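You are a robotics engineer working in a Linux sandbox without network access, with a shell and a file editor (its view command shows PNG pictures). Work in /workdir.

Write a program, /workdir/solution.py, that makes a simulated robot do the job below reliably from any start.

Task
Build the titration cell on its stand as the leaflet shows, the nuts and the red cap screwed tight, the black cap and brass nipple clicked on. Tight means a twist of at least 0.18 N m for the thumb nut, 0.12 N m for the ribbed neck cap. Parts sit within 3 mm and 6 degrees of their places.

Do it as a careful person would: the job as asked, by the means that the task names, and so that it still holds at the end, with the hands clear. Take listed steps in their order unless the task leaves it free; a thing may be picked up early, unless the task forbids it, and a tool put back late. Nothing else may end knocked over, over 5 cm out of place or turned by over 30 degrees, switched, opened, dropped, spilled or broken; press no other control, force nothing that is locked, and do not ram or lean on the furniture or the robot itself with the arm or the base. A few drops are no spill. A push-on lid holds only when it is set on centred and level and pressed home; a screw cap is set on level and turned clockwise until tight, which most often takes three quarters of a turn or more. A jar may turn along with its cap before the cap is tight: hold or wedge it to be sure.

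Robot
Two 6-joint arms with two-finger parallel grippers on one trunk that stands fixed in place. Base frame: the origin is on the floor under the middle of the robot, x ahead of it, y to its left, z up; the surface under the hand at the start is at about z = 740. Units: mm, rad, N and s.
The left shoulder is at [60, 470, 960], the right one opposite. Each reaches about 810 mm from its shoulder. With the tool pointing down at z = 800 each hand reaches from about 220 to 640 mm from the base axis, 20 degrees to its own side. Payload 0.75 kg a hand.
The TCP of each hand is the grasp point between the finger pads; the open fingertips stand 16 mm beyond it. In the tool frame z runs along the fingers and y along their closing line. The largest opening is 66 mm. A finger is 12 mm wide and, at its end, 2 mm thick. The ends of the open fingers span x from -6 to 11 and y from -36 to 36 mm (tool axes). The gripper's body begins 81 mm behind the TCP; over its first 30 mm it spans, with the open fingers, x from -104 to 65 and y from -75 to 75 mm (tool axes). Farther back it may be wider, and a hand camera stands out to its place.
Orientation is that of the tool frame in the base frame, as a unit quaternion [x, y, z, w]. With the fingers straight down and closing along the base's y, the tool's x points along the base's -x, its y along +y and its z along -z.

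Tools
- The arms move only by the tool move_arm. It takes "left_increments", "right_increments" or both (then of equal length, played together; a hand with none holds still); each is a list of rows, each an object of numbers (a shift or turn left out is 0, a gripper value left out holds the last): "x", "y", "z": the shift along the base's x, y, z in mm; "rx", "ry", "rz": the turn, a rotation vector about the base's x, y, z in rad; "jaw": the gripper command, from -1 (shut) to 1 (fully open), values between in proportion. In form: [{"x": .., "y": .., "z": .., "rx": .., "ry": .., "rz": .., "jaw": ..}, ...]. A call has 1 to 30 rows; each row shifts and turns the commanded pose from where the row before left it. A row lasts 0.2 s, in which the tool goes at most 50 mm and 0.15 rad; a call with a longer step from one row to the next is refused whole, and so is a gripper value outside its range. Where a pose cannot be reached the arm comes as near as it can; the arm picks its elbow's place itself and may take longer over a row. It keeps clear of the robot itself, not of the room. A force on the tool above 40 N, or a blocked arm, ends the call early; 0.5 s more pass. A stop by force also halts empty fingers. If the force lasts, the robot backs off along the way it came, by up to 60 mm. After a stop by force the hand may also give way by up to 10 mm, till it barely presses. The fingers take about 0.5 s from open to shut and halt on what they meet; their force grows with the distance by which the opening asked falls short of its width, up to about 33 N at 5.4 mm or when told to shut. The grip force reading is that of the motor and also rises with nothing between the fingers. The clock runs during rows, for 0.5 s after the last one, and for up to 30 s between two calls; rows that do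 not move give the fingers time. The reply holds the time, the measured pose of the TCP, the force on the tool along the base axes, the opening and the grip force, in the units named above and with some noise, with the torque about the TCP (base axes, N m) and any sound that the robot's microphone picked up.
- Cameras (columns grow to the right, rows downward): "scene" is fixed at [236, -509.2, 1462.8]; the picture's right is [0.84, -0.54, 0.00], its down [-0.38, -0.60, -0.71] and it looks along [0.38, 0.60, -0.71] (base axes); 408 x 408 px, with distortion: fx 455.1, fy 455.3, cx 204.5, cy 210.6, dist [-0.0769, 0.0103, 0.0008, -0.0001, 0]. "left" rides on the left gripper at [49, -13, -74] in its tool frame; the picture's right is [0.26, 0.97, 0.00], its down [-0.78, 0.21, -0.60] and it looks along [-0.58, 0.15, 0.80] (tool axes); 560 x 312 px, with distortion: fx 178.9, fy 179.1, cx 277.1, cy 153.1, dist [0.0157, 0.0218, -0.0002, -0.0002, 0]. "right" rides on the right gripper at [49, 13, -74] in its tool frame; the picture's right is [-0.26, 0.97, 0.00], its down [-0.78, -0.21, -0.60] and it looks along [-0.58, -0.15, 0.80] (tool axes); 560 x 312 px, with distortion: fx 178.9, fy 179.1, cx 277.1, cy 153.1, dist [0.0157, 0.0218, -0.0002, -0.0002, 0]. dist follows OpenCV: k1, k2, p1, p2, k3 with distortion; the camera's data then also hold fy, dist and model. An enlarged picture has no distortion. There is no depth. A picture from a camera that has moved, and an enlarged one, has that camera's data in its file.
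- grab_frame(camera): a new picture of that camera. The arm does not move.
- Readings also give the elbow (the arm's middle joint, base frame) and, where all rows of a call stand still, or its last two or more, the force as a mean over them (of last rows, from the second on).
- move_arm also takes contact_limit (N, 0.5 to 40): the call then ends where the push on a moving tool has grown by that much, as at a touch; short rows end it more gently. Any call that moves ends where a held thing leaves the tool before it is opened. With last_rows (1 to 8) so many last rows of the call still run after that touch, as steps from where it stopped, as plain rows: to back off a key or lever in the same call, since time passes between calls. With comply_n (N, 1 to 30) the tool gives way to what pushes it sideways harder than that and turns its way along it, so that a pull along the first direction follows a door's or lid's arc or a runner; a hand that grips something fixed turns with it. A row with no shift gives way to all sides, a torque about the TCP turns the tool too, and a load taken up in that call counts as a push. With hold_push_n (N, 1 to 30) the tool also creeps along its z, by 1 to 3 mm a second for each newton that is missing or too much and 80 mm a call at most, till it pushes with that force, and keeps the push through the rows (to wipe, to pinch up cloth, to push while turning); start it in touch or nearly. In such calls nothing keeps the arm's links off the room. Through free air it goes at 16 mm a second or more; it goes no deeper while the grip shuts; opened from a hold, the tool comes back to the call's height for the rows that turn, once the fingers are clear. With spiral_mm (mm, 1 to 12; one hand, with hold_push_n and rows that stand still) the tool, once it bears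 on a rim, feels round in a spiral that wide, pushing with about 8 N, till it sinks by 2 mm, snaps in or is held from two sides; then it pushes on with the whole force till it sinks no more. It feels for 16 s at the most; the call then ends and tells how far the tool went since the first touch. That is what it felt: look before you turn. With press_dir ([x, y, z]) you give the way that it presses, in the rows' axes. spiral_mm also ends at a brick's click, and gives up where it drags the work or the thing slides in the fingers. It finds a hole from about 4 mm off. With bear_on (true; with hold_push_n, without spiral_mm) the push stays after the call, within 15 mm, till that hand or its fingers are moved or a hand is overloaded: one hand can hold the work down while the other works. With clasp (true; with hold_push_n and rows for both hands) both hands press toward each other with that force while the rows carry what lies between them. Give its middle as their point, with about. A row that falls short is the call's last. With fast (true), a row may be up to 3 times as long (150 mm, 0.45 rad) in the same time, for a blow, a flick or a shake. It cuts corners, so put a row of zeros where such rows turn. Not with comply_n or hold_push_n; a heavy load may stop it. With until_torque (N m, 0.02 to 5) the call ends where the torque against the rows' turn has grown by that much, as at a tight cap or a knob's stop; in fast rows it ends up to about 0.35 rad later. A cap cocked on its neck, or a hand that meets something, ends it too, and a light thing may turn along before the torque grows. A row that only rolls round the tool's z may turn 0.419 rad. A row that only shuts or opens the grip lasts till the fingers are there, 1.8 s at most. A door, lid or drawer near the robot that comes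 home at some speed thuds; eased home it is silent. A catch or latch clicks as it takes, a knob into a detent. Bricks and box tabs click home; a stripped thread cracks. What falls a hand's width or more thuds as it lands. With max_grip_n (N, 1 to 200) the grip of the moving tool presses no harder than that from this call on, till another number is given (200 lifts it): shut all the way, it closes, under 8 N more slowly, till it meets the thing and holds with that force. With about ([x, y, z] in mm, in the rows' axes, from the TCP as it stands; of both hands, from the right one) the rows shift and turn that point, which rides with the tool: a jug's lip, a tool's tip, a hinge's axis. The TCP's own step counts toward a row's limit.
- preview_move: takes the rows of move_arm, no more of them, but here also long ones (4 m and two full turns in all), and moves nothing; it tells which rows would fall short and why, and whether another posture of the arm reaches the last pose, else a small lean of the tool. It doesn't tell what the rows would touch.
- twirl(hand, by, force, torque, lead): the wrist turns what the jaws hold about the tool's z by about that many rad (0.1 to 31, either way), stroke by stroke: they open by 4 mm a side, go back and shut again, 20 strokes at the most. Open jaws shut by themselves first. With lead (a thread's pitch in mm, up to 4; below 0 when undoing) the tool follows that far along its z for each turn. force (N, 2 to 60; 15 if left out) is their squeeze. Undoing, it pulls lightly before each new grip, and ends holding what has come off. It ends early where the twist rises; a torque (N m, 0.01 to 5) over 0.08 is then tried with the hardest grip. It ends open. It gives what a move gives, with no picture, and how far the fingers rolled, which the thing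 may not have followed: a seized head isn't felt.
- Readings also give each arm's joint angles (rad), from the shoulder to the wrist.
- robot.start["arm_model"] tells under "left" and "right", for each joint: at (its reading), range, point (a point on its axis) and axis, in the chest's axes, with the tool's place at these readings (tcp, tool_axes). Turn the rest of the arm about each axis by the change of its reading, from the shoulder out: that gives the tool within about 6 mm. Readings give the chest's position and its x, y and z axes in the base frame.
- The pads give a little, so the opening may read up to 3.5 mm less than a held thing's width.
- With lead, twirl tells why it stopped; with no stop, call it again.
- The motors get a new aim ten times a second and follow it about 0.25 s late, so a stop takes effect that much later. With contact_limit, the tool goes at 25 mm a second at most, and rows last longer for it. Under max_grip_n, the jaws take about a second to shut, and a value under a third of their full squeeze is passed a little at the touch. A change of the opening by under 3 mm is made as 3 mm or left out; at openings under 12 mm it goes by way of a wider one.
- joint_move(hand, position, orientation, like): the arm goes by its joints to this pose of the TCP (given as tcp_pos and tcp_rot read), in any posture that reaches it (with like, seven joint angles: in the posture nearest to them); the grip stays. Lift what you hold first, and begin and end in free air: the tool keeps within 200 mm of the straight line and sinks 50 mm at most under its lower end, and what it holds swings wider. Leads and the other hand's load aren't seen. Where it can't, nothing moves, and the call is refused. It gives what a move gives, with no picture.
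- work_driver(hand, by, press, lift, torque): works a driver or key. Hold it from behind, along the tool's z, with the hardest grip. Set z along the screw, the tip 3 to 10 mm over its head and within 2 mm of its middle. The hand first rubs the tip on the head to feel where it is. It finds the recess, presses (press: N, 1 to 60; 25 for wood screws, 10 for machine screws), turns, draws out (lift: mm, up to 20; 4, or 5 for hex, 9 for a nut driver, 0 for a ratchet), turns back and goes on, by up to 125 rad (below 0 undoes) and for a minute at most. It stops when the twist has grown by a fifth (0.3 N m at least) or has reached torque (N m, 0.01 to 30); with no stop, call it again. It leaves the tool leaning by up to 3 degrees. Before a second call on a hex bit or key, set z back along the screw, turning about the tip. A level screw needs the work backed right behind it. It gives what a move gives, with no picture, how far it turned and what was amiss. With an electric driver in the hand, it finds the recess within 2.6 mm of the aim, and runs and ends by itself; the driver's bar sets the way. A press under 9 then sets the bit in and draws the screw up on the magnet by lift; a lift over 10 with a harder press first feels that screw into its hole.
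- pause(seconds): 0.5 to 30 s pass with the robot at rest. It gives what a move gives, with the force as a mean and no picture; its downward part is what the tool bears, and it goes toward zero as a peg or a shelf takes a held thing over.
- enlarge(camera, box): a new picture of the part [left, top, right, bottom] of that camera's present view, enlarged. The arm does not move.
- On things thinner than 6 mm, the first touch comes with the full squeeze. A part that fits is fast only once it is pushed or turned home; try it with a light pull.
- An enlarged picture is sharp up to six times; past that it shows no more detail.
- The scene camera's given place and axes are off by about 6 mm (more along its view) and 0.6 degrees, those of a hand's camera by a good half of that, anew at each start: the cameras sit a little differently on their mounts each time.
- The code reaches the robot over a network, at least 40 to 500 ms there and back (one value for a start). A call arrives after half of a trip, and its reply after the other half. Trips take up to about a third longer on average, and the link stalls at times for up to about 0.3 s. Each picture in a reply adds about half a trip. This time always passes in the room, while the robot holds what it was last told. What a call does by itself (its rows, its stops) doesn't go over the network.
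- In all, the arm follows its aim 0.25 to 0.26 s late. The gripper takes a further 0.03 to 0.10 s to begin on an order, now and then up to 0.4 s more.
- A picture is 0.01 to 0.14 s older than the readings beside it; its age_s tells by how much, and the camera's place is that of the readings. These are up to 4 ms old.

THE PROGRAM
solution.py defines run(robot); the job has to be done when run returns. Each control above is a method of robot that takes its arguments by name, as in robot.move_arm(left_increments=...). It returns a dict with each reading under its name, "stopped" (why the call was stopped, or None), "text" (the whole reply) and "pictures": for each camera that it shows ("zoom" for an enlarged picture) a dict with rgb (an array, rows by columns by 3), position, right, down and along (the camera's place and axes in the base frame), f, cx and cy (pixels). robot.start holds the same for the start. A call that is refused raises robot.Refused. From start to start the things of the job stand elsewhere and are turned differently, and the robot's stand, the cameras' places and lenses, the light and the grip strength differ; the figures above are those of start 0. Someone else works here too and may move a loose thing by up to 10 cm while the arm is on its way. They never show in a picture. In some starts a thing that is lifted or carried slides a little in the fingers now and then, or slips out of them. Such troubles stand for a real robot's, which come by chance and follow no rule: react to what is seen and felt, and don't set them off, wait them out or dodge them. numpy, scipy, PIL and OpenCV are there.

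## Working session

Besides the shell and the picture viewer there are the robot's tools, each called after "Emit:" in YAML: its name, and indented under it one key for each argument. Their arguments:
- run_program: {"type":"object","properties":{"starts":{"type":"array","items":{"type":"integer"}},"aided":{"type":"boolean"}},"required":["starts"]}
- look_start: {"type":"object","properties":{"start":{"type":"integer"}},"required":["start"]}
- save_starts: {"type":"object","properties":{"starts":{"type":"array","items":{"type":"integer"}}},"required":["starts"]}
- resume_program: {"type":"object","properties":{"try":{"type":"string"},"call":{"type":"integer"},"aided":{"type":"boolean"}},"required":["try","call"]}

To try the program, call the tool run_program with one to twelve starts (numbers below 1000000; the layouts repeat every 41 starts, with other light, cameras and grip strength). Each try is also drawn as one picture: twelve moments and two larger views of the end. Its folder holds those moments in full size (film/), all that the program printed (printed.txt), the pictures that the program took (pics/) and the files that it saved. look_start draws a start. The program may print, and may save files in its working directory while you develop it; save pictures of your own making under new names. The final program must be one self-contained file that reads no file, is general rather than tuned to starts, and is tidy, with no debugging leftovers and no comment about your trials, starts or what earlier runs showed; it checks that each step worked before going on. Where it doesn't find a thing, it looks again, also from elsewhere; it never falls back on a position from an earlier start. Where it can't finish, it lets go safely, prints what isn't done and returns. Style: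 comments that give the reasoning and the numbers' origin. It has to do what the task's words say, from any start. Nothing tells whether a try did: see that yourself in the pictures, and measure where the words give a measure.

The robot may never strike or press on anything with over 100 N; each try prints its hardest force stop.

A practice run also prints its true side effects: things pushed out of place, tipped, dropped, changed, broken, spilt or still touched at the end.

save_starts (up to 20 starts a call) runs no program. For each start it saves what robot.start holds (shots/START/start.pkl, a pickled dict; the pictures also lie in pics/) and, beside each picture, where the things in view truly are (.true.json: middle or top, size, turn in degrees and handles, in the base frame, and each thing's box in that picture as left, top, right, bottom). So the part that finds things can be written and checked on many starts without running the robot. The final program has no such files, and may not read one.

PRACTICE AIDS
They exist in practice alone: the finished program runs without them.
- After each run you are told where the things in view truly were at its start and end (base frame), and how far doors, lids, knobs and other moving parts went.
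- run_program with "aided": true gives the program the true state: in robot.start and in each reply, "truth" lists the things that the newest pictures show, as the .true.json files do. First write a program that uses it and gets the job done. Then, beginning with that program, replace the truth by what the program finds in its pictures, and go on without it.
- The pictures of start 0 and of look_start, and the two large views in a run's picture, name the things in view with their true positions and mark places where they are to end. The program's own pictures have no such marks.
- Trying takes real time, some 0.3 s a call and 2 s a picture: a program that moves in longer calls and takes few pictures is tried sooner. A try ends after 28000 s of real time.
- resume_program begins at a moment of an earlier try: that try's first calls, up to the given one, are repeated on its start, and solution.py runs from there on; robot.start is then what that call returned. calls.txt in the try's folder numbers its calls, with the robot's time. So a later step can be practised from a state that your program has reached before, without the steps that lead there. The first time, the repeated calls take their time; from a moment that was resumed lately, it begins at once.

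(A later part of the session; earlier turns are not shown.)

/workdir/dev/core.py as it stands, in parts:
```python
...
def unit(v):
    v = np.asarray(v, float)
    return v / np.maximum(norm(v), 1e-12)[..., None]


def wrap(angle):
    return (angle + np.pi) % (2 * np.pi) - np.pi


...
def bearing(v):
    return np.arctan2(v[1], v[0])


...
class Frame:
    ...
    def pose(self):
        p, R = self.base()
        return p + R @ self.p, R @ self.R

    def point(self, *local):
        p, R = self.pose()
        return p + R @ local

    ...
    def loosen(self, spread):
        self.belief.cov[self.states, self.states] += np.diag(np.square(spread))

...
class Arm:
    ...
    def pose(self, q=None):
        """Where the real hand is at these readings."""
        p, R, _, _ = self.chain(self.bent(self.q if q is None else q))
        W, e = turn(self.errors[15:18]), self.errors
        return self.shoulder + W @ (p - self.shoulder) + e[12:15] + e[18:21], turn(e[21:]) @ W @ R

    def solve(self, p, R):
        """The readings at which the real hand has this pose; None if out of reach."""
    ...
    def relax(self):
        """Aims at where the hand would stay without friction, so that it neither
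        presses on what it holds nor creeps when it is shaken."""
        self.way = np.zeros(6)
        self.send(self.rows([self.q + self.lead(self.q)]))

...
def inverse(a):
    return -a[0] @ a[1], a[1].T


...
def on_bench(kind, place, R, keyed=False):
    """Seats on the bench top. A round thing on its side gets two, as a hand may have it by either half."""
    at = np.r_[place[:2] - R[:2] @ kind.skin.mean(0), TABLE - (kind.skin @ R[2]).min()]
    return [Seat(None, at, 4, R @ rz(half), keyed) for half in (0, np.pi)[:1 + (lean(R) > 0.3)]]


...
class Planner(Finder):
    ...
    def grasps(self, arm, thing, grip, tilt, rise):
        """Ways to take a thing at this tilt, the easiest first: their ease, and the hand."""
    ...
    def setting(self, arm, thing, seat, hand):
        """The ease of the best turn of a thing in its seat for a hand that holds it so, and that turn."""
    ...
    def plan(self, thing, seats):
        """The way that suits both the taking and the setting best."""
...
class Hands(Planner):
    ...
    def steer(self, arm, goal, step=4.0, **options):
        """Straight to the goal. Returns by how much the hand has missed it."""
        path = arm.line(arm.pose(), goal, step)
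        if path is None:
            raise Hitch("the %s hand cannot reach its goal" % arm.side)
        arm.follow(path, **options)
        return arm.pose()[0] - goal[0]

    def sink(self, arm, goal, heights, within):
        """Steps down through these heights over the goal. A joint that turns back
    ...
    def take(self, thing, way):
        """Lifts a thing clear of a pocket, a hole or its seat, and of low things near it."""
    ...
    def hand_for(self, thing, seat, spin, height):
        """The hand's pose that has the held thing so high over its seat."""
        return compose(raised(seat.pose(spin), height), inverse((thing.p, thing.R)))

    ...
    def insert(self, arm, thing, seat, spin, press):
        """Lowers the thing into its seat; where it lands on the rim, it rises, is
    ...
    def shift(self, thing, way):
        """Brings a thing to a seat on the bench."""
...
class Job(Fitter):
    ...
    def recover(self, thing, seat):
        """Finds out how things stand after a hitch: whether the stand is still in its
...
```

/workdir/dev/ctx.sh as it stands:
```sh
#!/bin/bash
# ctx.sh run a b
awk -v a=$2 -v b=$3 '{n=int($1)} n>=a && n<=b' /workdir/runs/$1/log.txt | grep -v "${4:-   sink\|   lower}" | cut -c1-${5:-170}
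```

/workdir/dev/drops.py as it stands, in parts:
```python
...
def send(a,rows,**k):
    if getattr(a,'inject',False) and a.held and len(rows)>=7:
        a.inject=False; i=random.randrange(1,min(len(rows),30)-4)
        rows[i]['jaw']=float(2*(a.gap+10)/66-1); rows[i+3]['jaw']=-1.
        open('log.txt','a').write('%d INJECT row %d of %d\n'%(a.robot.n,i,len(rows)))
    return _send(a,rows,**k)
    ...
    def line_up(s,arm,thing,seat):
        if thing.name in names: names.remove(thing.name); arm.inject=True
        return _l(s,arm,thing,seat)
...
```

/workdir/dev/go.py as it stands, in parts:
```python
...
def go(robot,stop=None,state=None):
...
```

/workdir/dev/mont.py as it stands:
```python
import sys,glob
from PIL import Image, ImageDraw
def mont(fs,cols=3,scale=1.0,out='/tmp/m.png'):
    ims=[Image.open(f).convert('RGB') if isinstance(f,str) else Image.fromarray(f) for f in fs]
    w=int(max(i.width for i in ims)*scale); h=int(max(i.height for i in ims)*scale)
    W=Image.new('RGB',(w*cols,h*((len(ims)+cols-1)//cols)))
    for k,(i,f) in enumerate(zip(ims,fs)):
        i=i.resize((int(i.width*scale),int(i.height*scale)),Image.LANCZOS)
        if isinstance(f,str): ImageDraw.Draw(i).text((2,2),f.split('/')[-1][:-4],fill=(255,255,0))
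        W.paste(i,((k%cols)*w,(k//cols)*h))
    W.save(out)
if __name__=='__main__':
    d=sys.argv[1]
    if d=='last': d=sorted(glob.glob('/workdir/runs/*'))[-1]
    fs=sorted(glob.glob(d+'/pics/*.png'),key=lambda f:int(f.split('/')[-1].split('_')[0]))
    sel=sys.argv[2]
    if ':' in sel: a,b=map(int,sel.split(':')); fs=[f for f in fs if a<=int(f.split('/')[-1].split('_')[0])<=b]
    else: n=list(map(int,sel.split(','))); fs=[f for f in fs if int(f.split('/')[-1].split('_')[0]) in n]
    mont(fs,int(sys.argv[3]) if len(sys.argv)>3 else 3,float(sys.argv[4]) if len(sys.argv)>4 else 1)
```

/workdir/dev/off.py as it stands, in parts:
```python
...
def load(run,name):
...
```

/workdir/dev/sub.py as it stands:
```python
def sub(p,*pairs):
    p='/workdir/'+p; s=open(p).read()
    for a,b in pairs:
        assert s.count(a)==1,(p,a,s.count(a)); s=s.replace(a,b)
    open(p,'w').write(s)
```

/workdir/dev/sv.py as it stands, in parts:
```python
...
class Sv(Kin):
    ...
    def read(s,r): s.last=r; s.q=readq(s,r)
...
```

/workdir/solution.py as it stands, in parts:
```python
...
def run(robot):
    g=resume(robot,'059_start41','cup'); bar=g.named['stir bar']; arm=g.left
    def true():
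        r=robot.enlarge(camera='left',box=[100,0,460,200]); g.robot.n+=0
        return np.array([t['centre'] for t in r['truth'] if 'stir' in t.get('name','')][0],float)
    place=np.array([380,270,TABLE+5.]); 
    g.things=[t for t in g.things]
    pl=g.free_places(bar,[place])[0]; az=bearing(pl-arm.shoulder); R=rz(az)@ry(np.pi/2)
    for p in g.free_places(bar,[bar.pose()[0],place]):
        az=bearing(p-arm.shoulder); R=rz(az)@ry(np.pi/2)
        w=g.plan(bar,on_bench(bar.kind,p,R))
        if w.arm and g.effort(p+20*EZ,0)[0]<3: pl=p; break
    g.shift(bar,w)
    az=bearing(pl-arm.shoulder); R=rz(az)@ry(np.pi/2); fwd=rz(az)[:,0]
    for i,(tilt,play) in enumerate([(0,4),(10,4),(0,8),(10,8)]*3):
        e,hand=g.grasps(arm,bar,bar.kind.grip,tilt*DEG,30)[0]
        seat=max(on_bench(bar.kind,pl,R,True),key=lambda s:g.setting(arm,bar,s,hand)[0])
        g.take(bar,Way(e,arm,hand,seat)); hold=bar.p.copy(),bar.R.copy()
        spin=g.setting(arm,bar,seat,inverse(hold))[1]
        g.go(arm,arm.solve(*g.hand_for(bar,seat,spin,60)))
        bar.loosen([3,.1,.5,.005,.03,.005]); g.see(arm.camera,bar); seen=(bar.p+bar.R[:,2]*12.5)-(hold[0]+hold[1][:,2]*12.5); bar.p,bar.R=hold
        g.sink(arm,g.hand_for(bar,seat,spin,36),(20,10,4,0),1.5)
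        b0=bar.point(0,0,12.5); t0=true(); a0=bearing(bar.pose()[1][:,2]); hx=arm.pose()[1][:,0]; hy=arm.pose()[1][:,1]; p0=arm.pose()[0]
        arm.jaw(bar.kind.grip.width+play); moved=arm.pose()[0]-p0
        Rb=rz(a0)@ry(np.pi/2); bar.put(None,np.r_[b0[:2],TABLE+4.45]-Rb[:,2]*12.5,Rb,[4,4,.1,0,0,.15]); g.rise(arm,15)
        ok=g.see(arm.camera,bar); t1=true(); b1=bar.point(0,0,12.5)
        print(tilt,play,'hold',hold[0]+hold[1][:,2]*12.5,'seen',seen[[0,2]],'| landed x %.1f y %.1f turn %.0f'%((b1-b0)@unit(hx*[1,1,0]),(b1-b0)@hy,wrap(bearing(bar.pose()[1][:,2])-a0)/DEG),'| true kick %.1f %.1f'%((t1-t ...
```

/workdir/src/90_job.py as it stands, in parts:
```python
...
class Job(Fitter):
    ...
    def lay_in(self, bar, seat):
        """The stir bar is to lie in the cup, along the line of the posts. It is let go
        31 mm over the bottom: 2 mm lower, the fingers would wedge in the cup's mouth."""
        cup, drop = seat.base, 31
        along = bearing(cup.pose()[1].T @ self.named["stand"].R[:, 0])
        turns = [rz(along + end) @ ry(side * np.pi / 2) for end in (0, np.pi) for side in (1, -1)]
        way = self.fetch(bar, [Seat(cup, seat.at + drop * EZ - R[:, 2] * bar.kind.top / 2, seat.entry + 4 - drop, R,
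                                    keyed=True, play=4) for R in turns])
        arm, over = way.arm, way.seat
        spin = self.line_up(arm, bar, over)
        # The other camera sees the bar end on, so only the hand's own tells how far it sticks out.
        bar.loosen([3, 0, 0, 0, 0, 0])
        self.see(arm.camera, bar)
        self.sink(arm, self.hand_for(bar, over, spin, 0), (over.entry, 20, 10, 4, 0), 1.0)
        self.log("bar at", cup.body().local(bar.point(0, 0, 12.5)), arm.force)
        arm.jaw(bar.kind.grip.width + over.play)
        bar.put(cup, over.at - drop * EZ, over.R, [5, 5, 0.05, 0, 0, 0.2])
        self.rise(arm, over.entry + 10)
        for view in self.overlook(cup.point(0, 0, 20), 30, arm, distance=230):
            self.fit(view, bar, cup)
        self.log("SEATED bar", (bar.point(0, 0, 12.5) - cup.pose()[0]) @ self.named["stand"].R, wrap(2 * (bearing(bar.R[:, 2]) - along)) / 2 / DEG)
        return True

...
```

Emit:
resume_program:
  try: "runs/059_start41"
  call: 205
  aided: true

```text
start 41: the program crashed; ended at 689 s after 265 calls; force stops 0; side effects: none; picture: runs/060_start41/film.png
truly, at the start (base frame, mm): cell stand middle [466.0, 80.0, 813.0], turned -92.0 degrees; cell cup middle [625.0, 138.0, 777.0], turned -81.0 degrees; cell gasket middle [417.0, 219.0, 745.0], turned -93.0 degrees; cell head middle [358.0, 355.0, 754.0], turned -86.0 degrees; spacer middle [514.0, -58.0, 784.0], turned -90.0 degrees; spacer middle [514.0, -113.0, 784.0], turned -90.0 degrees; small stir bar middle [514.0, -168.0, 756.0], turned -90.0 degrees; joint sleeve middle [459.0, -58.0, 754.0], turned -90.0 degrees; joint sleeve middle [459.0, -113.0, 754.0], turned -90.0 degrees; joint sleeve middle [459.0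, -168.0, 754.0], turned -90.0 degrees; septum plug middle [460.0, -223.0, 751.0], turned -90.0 degrees; generator electrode middle [653.0, -80.0, 806.0], turned -90.0 degrees; indicator electrode middle [653.0, -180.0, 810.0], turned -90.0 degrees; gas inlet middle [653.0, -30.0, 807.0], turned -90.0 degrees; bead tube middle [653.0, -130.0, 848.0], turned -90.0 degrees; vent stopper middle [515.0, -223.0, 754.0], turned -90.0 degrees
truly, at the end (base frame, mm): cell stand middle [378.0, 80.0, 813.0], turned -93.0 degrees; cell cup middle [378.0, 80.0, 817.0], turned -75.0 degrees; cell gasket middle [417.0, 219.0, 745.0], turned -93.0 degrees; cell head middle [358.0, 355.0, 754.0], turned -86.0 degrees; spacer middle [381.0, 136.0, 820.0], turned -30.0 degrees; spacer middle [375.0, 25.0, 820.0], turned -71.0 degrees; small stir bar middle [289.0, -59.0, 744.0], turned -157.0 degrees; joint sleeve middle [458.0, -59.0, 754.0], turned -89.0 degrees; joint sleeve middle [460.0, -114.0, 754.0], turned -89.0 degrees; joint sleeve middle [461.0, -169.0, 754.0], turned -88.0 degrees; septum plug middle [461.0, -224.0, 751.0], turned -84.0 degrees; generator electrode middle [653.0, -80.0, 806.0], turned -90.0 degrees; indicator electrode middle [653.0, -180.0, 810.0], turned -90.0 degrees; gas inlet middle [653.0, -30.0, 807.0], turned -90.0 degrees; bead tube middle [653.0, -130.0, 848.0], turned -90.0 degrees; thumb nut middle [617.0, 226.0, 748.0], turned -121.0 degrees
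0 4 hold [ 4.3  0.  11.9] seen [0.1 0.2] | landed x 4.5 y -2.7 turn -1 | true kick 5.3 -2.0 hand [-0.6  1.1 -4.8] True
10 4 hold [ 4.1 -0.  13.2] seen [1.1 0.2] | landed x 0.4 y -0.4 turn -0 | true kick 0.0 -0.0 hand [-1.2  0.5 -2.8] True
0 8 hold [ 5.4 -0.  12. ] seen [ 0.7 -0. ] | landed x -0.4 y -0.2 turn -1 | true kick 0.0 0.1 hand [ 0.2 -0.2 -0.4] True
10 8 hold [ 3.   0.  13.3] seen [0.6 0. ] | landed x 0.3 y -0.3 turn -0 | true kick -0.4 1.0 hand [ 0.1  1.2 -0.9] True
0 4 hold [ 3.7 -0.  12.3] seen [ 0.8 -0.1] | landed x 0.2 y -0.2 turn -0 | true kick 0.9 0.4 hand [ 0.2  1.1 -4.9] True
10 4 hold [ 2.2  0.  12.6] seen [0.4 0. ] | landed x 0.6 y 0.3 turn -1 | true kick 0.0 0.0 hand [ 0.1  1.2 -4.2] True
0 8 hold [ 3.  -0.  11.3] seen [ 0.3 -0.3] | landed x -0.5 y -0.2 turn -1 | true kick 0.0 0.0 hand [-0.1 -0.4  0.9] True
10 8 hold [ 3.2  0.  12.7] seen [0.8 0. ] | landed x 0.1 y 0.7 turn -0 | true kick 0.5 1.3 hand [ 0.7 -0.1 -0.5] True
0 4 hold [ 3.   0.  12.4] seen [1.  0.1] | landed x -1.2 y -6.4 turn 0 | true kick -0.4 -6.7 hand [ 0.6 -0.6 -1.2] True
10 4 hold [ 3.   0.  12.6] seen [ 0.5 -0.3] | landed x -0.4 y -0.6 turn -0 | true kick -0.4 0.9 hand [ 0.3 -0.8 -0.1] True
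Traceback (most recent call last):
  File "solution.py", line 20, in run
    g.take(bar,Way(e,arm,hand,seat)); hold=bar.p.copy(),bar.R.copy()
    ~~~~~~^^^^^^^^^^^^^^^^^^^^^^^^^^
  File "/workdir/dev/core.py", line 1675, in take
    self.grasp(arm, thing, kind.grip, way.hand)
    ~~~~~~~~~~^^^^^^^^^^^^^^^^^^^^^^^^^^^^^^^^^
  File "/workdir/dev/core.py", line 1657, in grasp
    self.expect(arm.camera, thing)
    ~~~~~~~~~~~^^^^^^^^^^^^^^^^^^^
  File "/workdir/dev/core.py", line 1642, in expect
    raise Hitch("it is not where it was")
core.Hitch: it is not where it was
```

```bash
cd /workdir && python3 - <<'E'
s=open('solution.py').read()
i=s.index('    for i,(tilt,play)')
s=s[:i]+'''    for i,(tilt,play,drop) in enumerate([(0,4,38),(0,8,42),(0,14,48),(10,4,38),(10,8,42),(10,14,48)]*6):
      try:
        e,hand=g.grasps(arm,bar,bar.kind.grip,tilt*DEG,30)[0]
        seat=max(on_bench(bar.kind,pl,R,True),key=lambda s:g.setting(arm,bar,s,hand)[0])
        g.take(bar,Way(e,arm,hand,seat)); hold=bar.p.copy(),bar.R.copy()
        spin=g.setting(arm,bar,seat,inverse(hold))[1]
        g.go(arm,arm.solve(*g.hand_for(bar,seat,spin,drop+24)))
        g.sink(arm,g.hand_for(bar,seat,spin,drop),(20,10,4,0),1.5)
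        p00=arm.pose()[0]
        if i//6%2: arm.relax()
        else: arm.send([{}])
        b0=bar.point(0,0,12.5); a0=bearing(bar.pose()[1][:,2]); hx=arm.pose()[1][:,0]; hy=arm.pose()[1][:,1]; p0=arm.pose()[0]
        arm.jaw(bar.kind.grip.width+play); moved=arm.pose()[0]-p0
        Rb=rz(a0)@ry(np.pi/2); bar.put(None,np.r_[b0[:2],TABLE+4.45]-Rb[:,2]*12.5,Rb,[4,4,.1,0,0,.15])
        ok=g.see(arm.camera,bar); b1=bar.point(0,0,12.5)
        print(tilt,play,'relax' if i//6%2 else 'wait ','landed x %.1f y %.1f turn %.0f'%((b1-b0)@unit(hx*[1,1,0]),(b1-b0)@hy,wrap(bearing(bar.pose()[1][:,2])-a0)/DEG),'hand',p0-p00,moved,'' if ok else 'unseen')
      except Hitch as h: print(h); g.recover(bar,None)
'''
open('solution.py','w').write(s)
E
```

```text
(no output)
```

Emit:
resume_program:
  try: "runs/059_start41"
  call: 205

```text
start 41: the program ran to its end; ended at 1541 s after 563 calls; force stops 0; side effects: none; picture: runs/061_start41/film.png
truly, at the start (base frame, mm): cell stand middle [466.0, 80.0, 813.0], turned -92.0 degrees; cell cup middle [625.0, 138.0, 777.0], turned -81.0 degrees; cell gasket middle [417.0, 219.0, 745.0], turned -93.0 degrees; cell head middle [358.0, 355.0, 754.0], turned -86.0 degrees; spacer middle [514.0, -58.0, 784.0], turned -90.0 degrees; spacer middle [514.0, -113.0, 784.0], turned -90.0 degrees; small stir bar middle [514.0, -168.0, 756.0], turned -90.0 degrees; joint sleeve middle [459.0, -58.0, 754.0], turned -90.0 degrees; joint sleeve middle [459.0, -113.0, 754.0], turned -90.0 degrees; joint sleeve middle [459.0, -168.0, 754.0], turned -90.0 degrees; septum plug middle [460.0, -223.0, 751.0], turned -90.0 degrees; generator electrode middle [653.0, -80.0, 806.0], turned -90.0 degrees; indicator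 electrode middle [653.0, -180.0, 810.0], turned -90.0 degrees; gas inlet middle [653.0, -30.0, 807.0], turned -90.0 degrees; bead tube middle [653.0, -130.0, 848.0], turned -90.0 degrees; vent stopper middle [515.0, -223.0, 754.0], turned -90.0 degrees
truly, at the end (base frame, mm): cell stand middle [378.0, 80.0, 813.0], turned -93.0 degrees; cell cup middle [378.0, 80.0, 817.0], turned -75.0 degrees; cell gasket middle [417.0, 219.0, 745.0], turned -93.0 degrees; cell head middle [358.0, 355.0, 754.0], turned -86.0 degrees; spacer middle [381.0, 136.0, 820.0], turned -30.0 degrees; spacer middle [375.0, 25.0, 820.0], turned -71.0 degrees; small stir bar middle [254.0, -76.0, 744.0], turned -159.0 degrees; joint sleeve middle [457.0, -58.0, 754.0], turned -90.0 degrees; joint sleeve middle [458.0, -113.0, 754.0], turned -89.0 degrees; generator electrode middle [653.0, -80.0, 806.0], turned -90.0 degrees; indicator electrode middle [653.0, -180.0, 810.0], turned -90.0 degrees; gas inlet middle [653.0, -30.0, 807.0], turned -90.0 degrees; bead tube middle [653.0, -130.0, 848.0], turned -90.0 degrees; vent stopper middle [514.0, -223.0, 754.0], turned -89.0 degrees; thumb nut middle [617.0, 226.0, 748.0], turned -121.0 degrees; thumb nut middle [522.0, 317.0, 748.0], turned -73.0 degrees
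0 4 wait  landed x -0.1 y -0.2 turn -0 hand [ 0.2 -0.3 -0.3] [ 0.1  0.  -0.3] 
0 8 wait  landed x 12.8 y 7.1 turn 15 hand [-0.3  0.2 -1. ] [-0.5  0.6 -1.5] 
0 14 wait  landed x -0.1 y -0.2 turn -0 hand [ 0.2 -0.1 -1.1] [-0.   1.4 -2.1] 
10 4 wait  landed x 0.0 y -0.7 turn -0 hand [-0.1 -0.  -0.4] [-0.2 -0.4 -1.5] 
10 8 wait  landed x 0.2 y -0.2 turn -0 hand [ 0.1  0.3 -0.3] [ 0.   1.3 -2.5] 
10 14 wait  landed x -0.2 y -0.5 turn -1 hand [-0.3  0.3 -0.8] [-0.2 -0.  -0.6] 
0 4 relax landed x -0.9 y -0.3 turn -0 hand [ 0.3 -0.9  3.1] [ 0.5 -1.1 -0.1] 
0 8 relax landed x 0.0 y -0.0 turn 0 hand [ 0.2 -0.6  0.6] [-0.  -0.1  0.1] unseen
it is not where it was
the left arm has no free way
the left arm has no free way
the left hand cannot reach its goal
the left hand cannot reach its goal
the left hand cannot reach its goal
the left hand cannot reach its goal
the left hand cannot reach its goal
the left hand cannot reach its goal
the left hand cannot reach its goal
the left hand cannot reach its goal
the left hand cannot reach its goal
the left hand cannot reach its goal
the left hand cannot reach its goal
the left hand cannot reach its goal
the left hand cannot reach its goal
the left hand cannot reach its goal
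the left hand cannot reach its goal
the left hand cannot reach its goal
the left hand cannot reach its goal
the left hand cannot reach its goal
the left hand cannot reach its goal
the left hand cannot reach its goal
the left hand cannot reach its goal
the left hand cannot reach its goal
the left hand cannot reach its goal
the left hand cannot reach its goal
the left hand cannot reach its goal
```

View /workdir/start0/pics/000_scene.png

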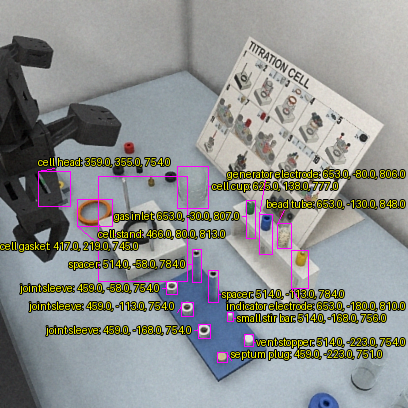

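```bash
cd /workdir; ls runs/052_start48/film | head -20; ls dev/*.png dev/*/*.png /workdir/*.png notes* 2>/dev/null | head; python3 - <<'E'
import json,glob
d=json.load(open(sorted(glob.glob('/workdir/shots/*/pics/*scene*.true.json'))[0])); print(d.keys()); print([t for t in d['things'] if 'stir' in t['name']]); print({k for t in d['things'] for k in t})
E
```

```text
00_0s.png
01_57s.png
02_111s.png
03_190s.png
04_304s.png
05_479s.png
06_660s.png
07_861s.png
08_1062s.png
09_1310s.png
10_1610s.png
11_1973s.png
dict_keys(['time_s', 'things'])
[{'name': 'small stir bar', 'centre': [514.0, -168.0, 756.0], 'size': [9.0, 9.0, 25.0], 'yaw': -90.0, 'tilt': 0, 'foot_top_z': [744.0, 769.0], 'box': [227, 312, 233, 321]}]
{'box', 'foot_top_z', 'centre', 'size', 'name', 'yaw', 'tilt'}
```

```bash
cd /workdir && python3 - <<'E'
s=open('solution.py').read()
i=s.index('    az=bearing(pl-arm.shoulder); R=rz(az)@ry(np.pi/2); fwd')
s=s[:i]+'''    pl=np.array([500,440,745.]); az=bearing(pl-arm.shoulder); R=rz(az)@ry(np.pi/2)
    g.shift(bar,g.plan(bar,on_bench(bar.kind,pl,R,True)))
    res=collections.defaultdict(list)
    for i,(tilt,force) in enumerate([(0,200),(0,6),(10,200),(10,6)]*16):
      try:
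        play,drop=4,36
        e,hand=g.grasps(arm,bar,bar.kind.grip,tilt*DEG,30)[0]
        seat=max(on_bench(bar.kind,pl,R,True),key=lambda s:g.setting(arm,bar,s,hand)[0])
        arm.send([{}],max_grip_n=force)
        g.take(bar,Way(e,arm,hand,seat)); hold=bar.p.copy(),bar.R.copy()
        spin=g.setting(arm,bar,seat,inverse(hold))[1]
        g.steer(arm,g.hand_for(bar,seat,spin,drop+14),8)
        g.sink(arm,g.hand_for(bar,seat,spin,drop),(4,0),10)
        b0=bar.point(0,0,12.5); a0=bearing(bar.pose()[1][:,2]); hx=arm.pose()[1][:,0]; hy=arm.pose()[1][:,1]; p0=arm.pose()[0]; gap=arm.gap; slope=bar.pose()[1][2,2]/DEG
        arm.jaw(bar.kind.grip.width+play); moved=arm.pose()[0]-p0
        Rb=rz(a0)@ry(np.pi/2); bar.put(None,np.r_[b0[:2],TABLE+4.45]-Rb[:,2]*12.5,Rb,[6,6,.1,0,0,.2])
        ok=g.see(arm.camera,bar); b1=bar.point(0,0,12.5)
        x,y=(b1-b0)@unit(hx*[1,1,0]),(b1-b0)@hy
        res[tilt,force].append('%.1f/%.1f'%(x,y) if ok else 'X')
        g.log('DROP',tilt,force,x,y,wrap(bearing(bar.pose()[1][:,2])-a0)/DEG,'hold',hold[0]+hold[1][:,2]*12.5,gap,slope,moved,ok)
      except Hitch as h:
        print(h)
        try: g.recover(bar,None)
        except Trouble: break
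    for k,v in res.items(): print(k,*v)
'''
open('solution.py','w').write(s)
E
```

```text
(no output)
```

Emit:
resume_program:
  try: "runs/059_start41"
  call: 205

```text
start 41: the program ran to its end; ended at 1013 s after 477 calls; force stops 0; side effects: none; picture: runs/062_start41/film.png
truly, at the start (base frame, mm): cell stand middle [466.0, 80.0, 813.0], turned -92.0 degrees; cell cup middle [625.0, 138.0, 777.0], turned -81.0 degrees; cell gasket middle [417.0, 219.0, 745.0], turned -93.0 degrees; cell head middle [358.0, 355.0, 754.0], turned -86.0 degrees; spacer middle [514.0, -58.0, 784.0], turned -90.0 degrees; spacer middle [514.0, -113.0, 784.0], turned -90.0 degrees; small stir bar middle [514.0, -168.0, 756.0], turned -90.0 degrees; joint sleeve middle [459.0, -58.0, 754.0], turned -90.0 degrees; joint sleeve middle [459.0, -113.0, 754.0], turned -90.0 degrees; joint sleeve middle [459.0, -168.0, 754.0], turned -90.0 degrees; septum plug middle [460.0, -223.0, 751.0], turned -90.0 degrees; generator electrode middle [653.0, -80.0, 806.0], turned -90.0 degrees; indicator electrode middle [653.0, -180.0, 810.0], turned -90.0 degrees; gas inlet middle [653.0, -30.0, 807.0], turned -90.0 degrees; bead tube middle [653.0, -130.0, 848.0], turned -90.0 degrees; vent stopper middle [515.0, -223.0, 754.0], turned -90.0 degrees
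truly, at the end (base frame, mm): cell stand middle [378.0, 80.0, 813.0], turned -93.0 degrees; cell cup middle [378.0, 80.0, 817.0], turned -75.0 degrees; cell gasket middle [417.0, 219.0, 745.0], turned -93.0 degrees; cell head middle [358.0, 355.0, 754.0], turned -86.0 degrees; spacer middle [381.0, 136.0, 820.0], turned -30.0 degrees; spacer middle [375.0, 25.0, 820.0], turned -71.0 degrees; small stir bar middle [498.0, 153.0, 744.0], turned 176.0 degrees; joint sleeve middle [458.0, -59.0, 754.0], turned -89.0 degrees; joint sleeve middle [459.0, -114.0, 754.0], turned -89.0 degrees; joint sleeve middle [460.0, -169.0, 754.0], turned -89.0 degrees; septum plug middle [460.0, -223.0, 751.0], turned -89.0 degrees; generator electrode middle [653.0, -80.0, 806.0], turned -90.0 degrees; indicator electrode middle [653.0, -180.0, 810.0], turned -90.0 degrees; gas inlet middle [653.0, -30.0, 807.0], turned -90.0 degrees; bead tube middle [653.0, -130.0, 848.0], turned -90.0 degrees; thumb nut middle [617.0, 226.0, 748.0], turned -121.0 degrees
it is not where it was
it is not where it was
it is not where it was
the left hand cannot reach its goal
the left hand cannot reach its goal
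the left hand cannot reach its goal
the left hand cannot reach its goal
the left hand cannot reach its goal
the left hand cannot reach its goal
the left hand cannot reach its goal
the left hand cannot reach its goal
(0, 200) 21.7/2.2 -0.1/-0.2 2.3/-0.6 0.2/0.3
(0, 6) 11.3/2.1 0.0/-0.5 -1.4/-0.3 -0.3/-0.4 -0.1/-0.4 X
(10, 200) -1.0/-1.1 -0.7/-0.3 1.3/5.5 0.4/-0.2 1.1/-0.3
(10, 6) -0.1/-0.5 0.3/-0.2 0.8/-0.6 X X
```

```bash
cd /workdir && cat > /tmp/e.py <<'E'
import sys; sys.path.insert(0,'/workdir/dev')
from sub import sub
sub('src/90_job.py',
('''31 mm over the bottom: 2 mm lower, the fingers would wedge in the cup's mouth."""
        cup, drop = seat.base, 31''','''36 mm over the bottom, which is as deep in the cup as the fingers can open."""
        cup, drop = seat.base, 36'''),
('''        arm, over = way.arm, way.seat
        spin = self.line_up(arm, bar, over)
        # The other camera sees the bar end on, so only the hand's own tells how far it sticks out.
        bar.loosen([3, 0, 0, 0, 0, 0])
        self.see(arm.camera, bar)
''','''        arm, over, hold = way.arm, way.seat, (bar.p, bar.R)
        spin = self.line_up(arm, bar, over)
        # The fingers hide most of the bar, so its hold is better known from the taking.
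        bar.put(arm, *hold, self.SLIDE)
'''))
E
python3 /tmp/e.py; dev/ctx.sh 059_start60 135 190 'sink' 140 | head -90 | awk 'NR<16 || !/^[0-9]+\.[0-9]+ right first spacer/'; cd dev; python3 - <<'E'
import glob,cv2
from mont import mont
fs=sorted(glob.glob('/workdir/runs/059_start60/fits/*.jpg')); last={}
for f in fs:
    n=int(f.split('/')[-1][:4])
    if 139<=n<=190: last[n]=f
mont([cv2.imread(f)[...,::-1] for f in list(last.values())[:12]],3,.62)
E
```

```text
139.118 left stand 0.73 [428] d [-2.5 -0.   0. ] [ 0.   0.  -2.3] 0.49s
139 dragged [-0.6  4.   0. ] -106.45
139 SAVED stand call 139
139 plan first spacer (5, 'right', 46)
142.119 right first spacer 0.37 [124] d [-7.6  5.   0.1] [-0.1  1.1 -1.8] 0.22s
142 LOST first spacer it is not where it was
145.120 left stand 0.73 [428] d [ 0.3  0.4 -0.1] [ 0.  0. -0.] 0.13s
145 SAVED lost call 145
148.121 right tray 0.76 0.33 0.38 0.29 [183  46  44  39] d [ 0.7  0.  -0.7] [0.  0.  0.1] 0.55s
150.122 right first spacer 0.21 [126] d [1.1 0.8 1.4] [-1.3  1.   0. ] 0.07s
150.123 right first spacer 0.18 [119] d [-1.7 -7.8 -3.8] [10.3 -1.7 -0. ] 0.05s
150.124 right first spacer 0.23 [120] d [ -1.1 -10.7  -5.4] [ 9.6 -1.2  0. ] 0.06s
150.125 right first spacer 0.22 [138] d [ 4.3 -4.5  1.7] [7.4 5.9 0. ] 0.07s
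150.126 right first spacer 0.18 [138] d [ 7.6 -5.2  4.9] [ 8.1 10.4  0. ] 0.07s
150.127 right first spacer 0.22 [123] d [ 5.1 -5.8  1.6] [5.9 5.5 0. ] 0.07s
156 find first spacer 0.00 None
158   blob first spacer 0.12 0 False 0.53 [ 373.4 -289.3  758.9] 90.00
158   blob first spacer 0.06 0 False 0.35 [ 390.8 -129.5  758.9] 90.00
158   blob first spacer 0.04 0 False 0.00 None None
158   blob first spacer 0.02 0 False 0.00 None None
160   blob first spacer 0.07 0 False 0.50 [ 380.1 -210.1  758.9] 90.00
```

View /tmp/m.png

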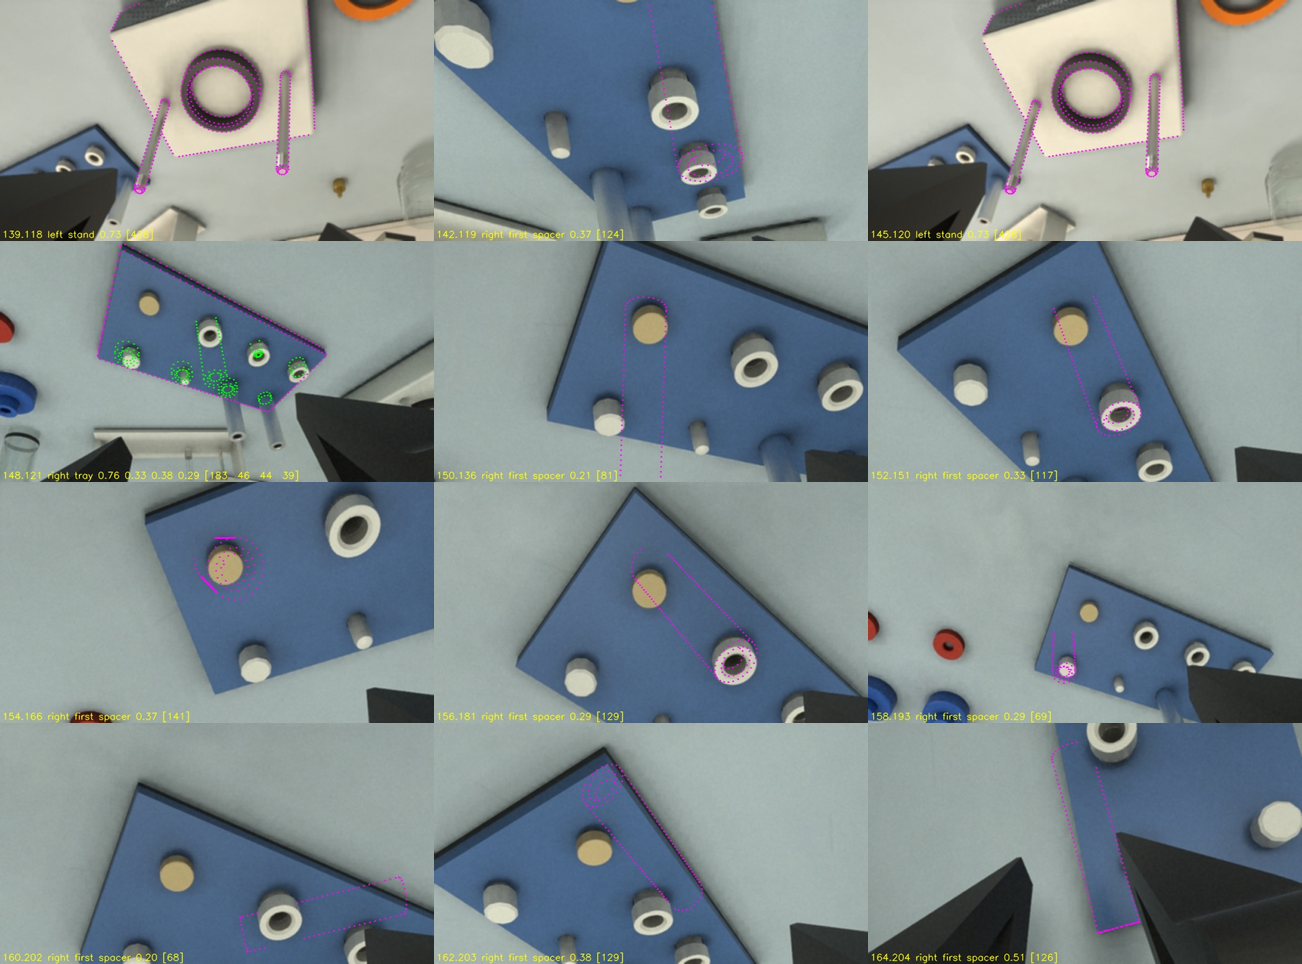

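```bash
cd /workdir; grep -h " tray \| rack " runs/059_start60/log.txt | head -14 | cut -c1-130; echo; for d in runs/047* runs/052* runs/059*; do echo $(basename $d) $(grep -h "find tray\|find rack" $d/log.txt | cut -d' ' -f3,4); done | paste - - - | cut -c1-150;  cd dev; python3 - <<'E'
import glob,cv2,re
from mont import mont
d='/workdir/runs/059_start60'; L=open(d+'/log.txt').read()
ids=[(int(a),int(b)) for a,b in re.findall(r'\n(\d+)\.(\d+) \w+ tray',L)][:6]
mont([cv2.imread(d+'/fits/%04d_%03d.jpg'%i)[...,::-1] for i in ids],3,.62)
E
```

```text
70.28 right tray 0.79 0.67 0.68 0.73 [104  52  52  52] d [-1.5 -7.3 -0.3] [-0.1  0.3 -2. ] 0.18s
70.29 right tray 0.72 0.00 0.42 0.29 [116   0  13  51] d [-0.1 -6.7 -0.6] [-0.3  0.   0.2] 0.21s
70.30 right tray 0.77 0.65 0.41 0.47 [104  52  52  52] d [  5.8 -11.8  -1.1] [-0.3 -0.1  6.7] 0.20s
70   blob tray 0.41 11 False 0.57 [ 432.  -182.5  740. ] 0.00
70.31 right tray 0.78 0.36 0.27 0.25 [177  49  49  48] d [-0.6 -7.7  0.4] [-0.4  0.5  0.3] 0.22s
70.32 right tray 0.48 0.66 0.64 0.29 [186  49  50  52] d [ -1.6 -20.5  -1.3] [-0.2 -0.1  0.4] 0.18s
70.33 right tray 0.13 0.31 0.35 0.07 [108  47  51  52] d [-13.2   9.2  -1. ] [0.2 0.3 1.2] 0.19s
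70   blob tray 0.37 12 False 0.40 [ 426.3 -186.7  740. ] 0.00
70.34 right tray 0.77 0.66 0.00 0.00 [56  6  0  0] d [-5.4 -9.5 -0.4] [-0.3  0.2  0.3] 0.16s
70.35 right tray 0.50 0.35 0.27 0.34 [68 14 53 52] d [-3.6 -8.3 -0.1] [ 0.1 -0.1 -0.1] 0.15s
70.36 right tray 0.24 0.00 0.13 0.19 [118   0   2  52] d [-6.   9.5  0.7] [-0.1 -0.4 -0.7] 0.16s
70   blob tray 0.34 13 False 0.43 [ 431.2 -183.8  740. ] 0.00
70.37 left tray 0.23 0.00 0.17 0.21 [33  0 47 50] d [-3.4 11.7 -1.4] [-0.   0.2 -1.1] 0.43s
70.38 left tray 0.12 0.21 0.11 0.37 [53  3 51 47] d [13.   8.6  0.1] [-0.1 -0.1 -2.7] 0.50s

047_start1 tray 0.41 tray 0.10 tray 0.19 tray 0.00 tray 0.21 tray 0.42 tray 0.00 tray 0.00 tray 0.00 tray 0.00 tray 0.00 tray 0.64 rack 0.61	047_start
047_start18 tray 0.66 rack 0.62	047_start19 tray 0.63 rack 0.60	047_start46 tray 0.67 rack 0.62
047_start47 tray 0.64 rack 0.63	047_start48 tray 0.62 rack 0.61	052_start41 tray 0.67 rack 0.66
052_start43 tray 0.66 rack 0.64	052_start45 tray 0.65 rack 0.63	052_start48 tray 0.61 rack 0.60
052_start49 tray 0.64 rack 0.61	052_start51 tray 0.61 rack 0.63	052_start52 tray 0.62 rack 0.61
052_start53 tray 0.65 rack 0.61	052_start54 tray 0.64 rack 0.60	052_start57 tray 0.64 rack 0.58
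059_start41 tray 0.67 rack 0.66	059_start48 tray 0.61 rack 0.61	059_start54 tray 0.63 rack 0.60
059_start56 tray 0.61 rack 0.61	059_start59 tray 0.66 rack 0.64	059_start60 tray 0.41 tray 0.14 tray 0.13 tray 0.15 tray 0.20 tray 0.42 tray 0.00 tray
059_start83 tray 0.38 tray 0.16 tray 0.24 tray 0.18 tray 0.19 tray 0.39 tray 0.00 tray 0.00 tray 0.00 tray 0.00 tray 0.00 tray 0.62 rack 0.58	059_star
```

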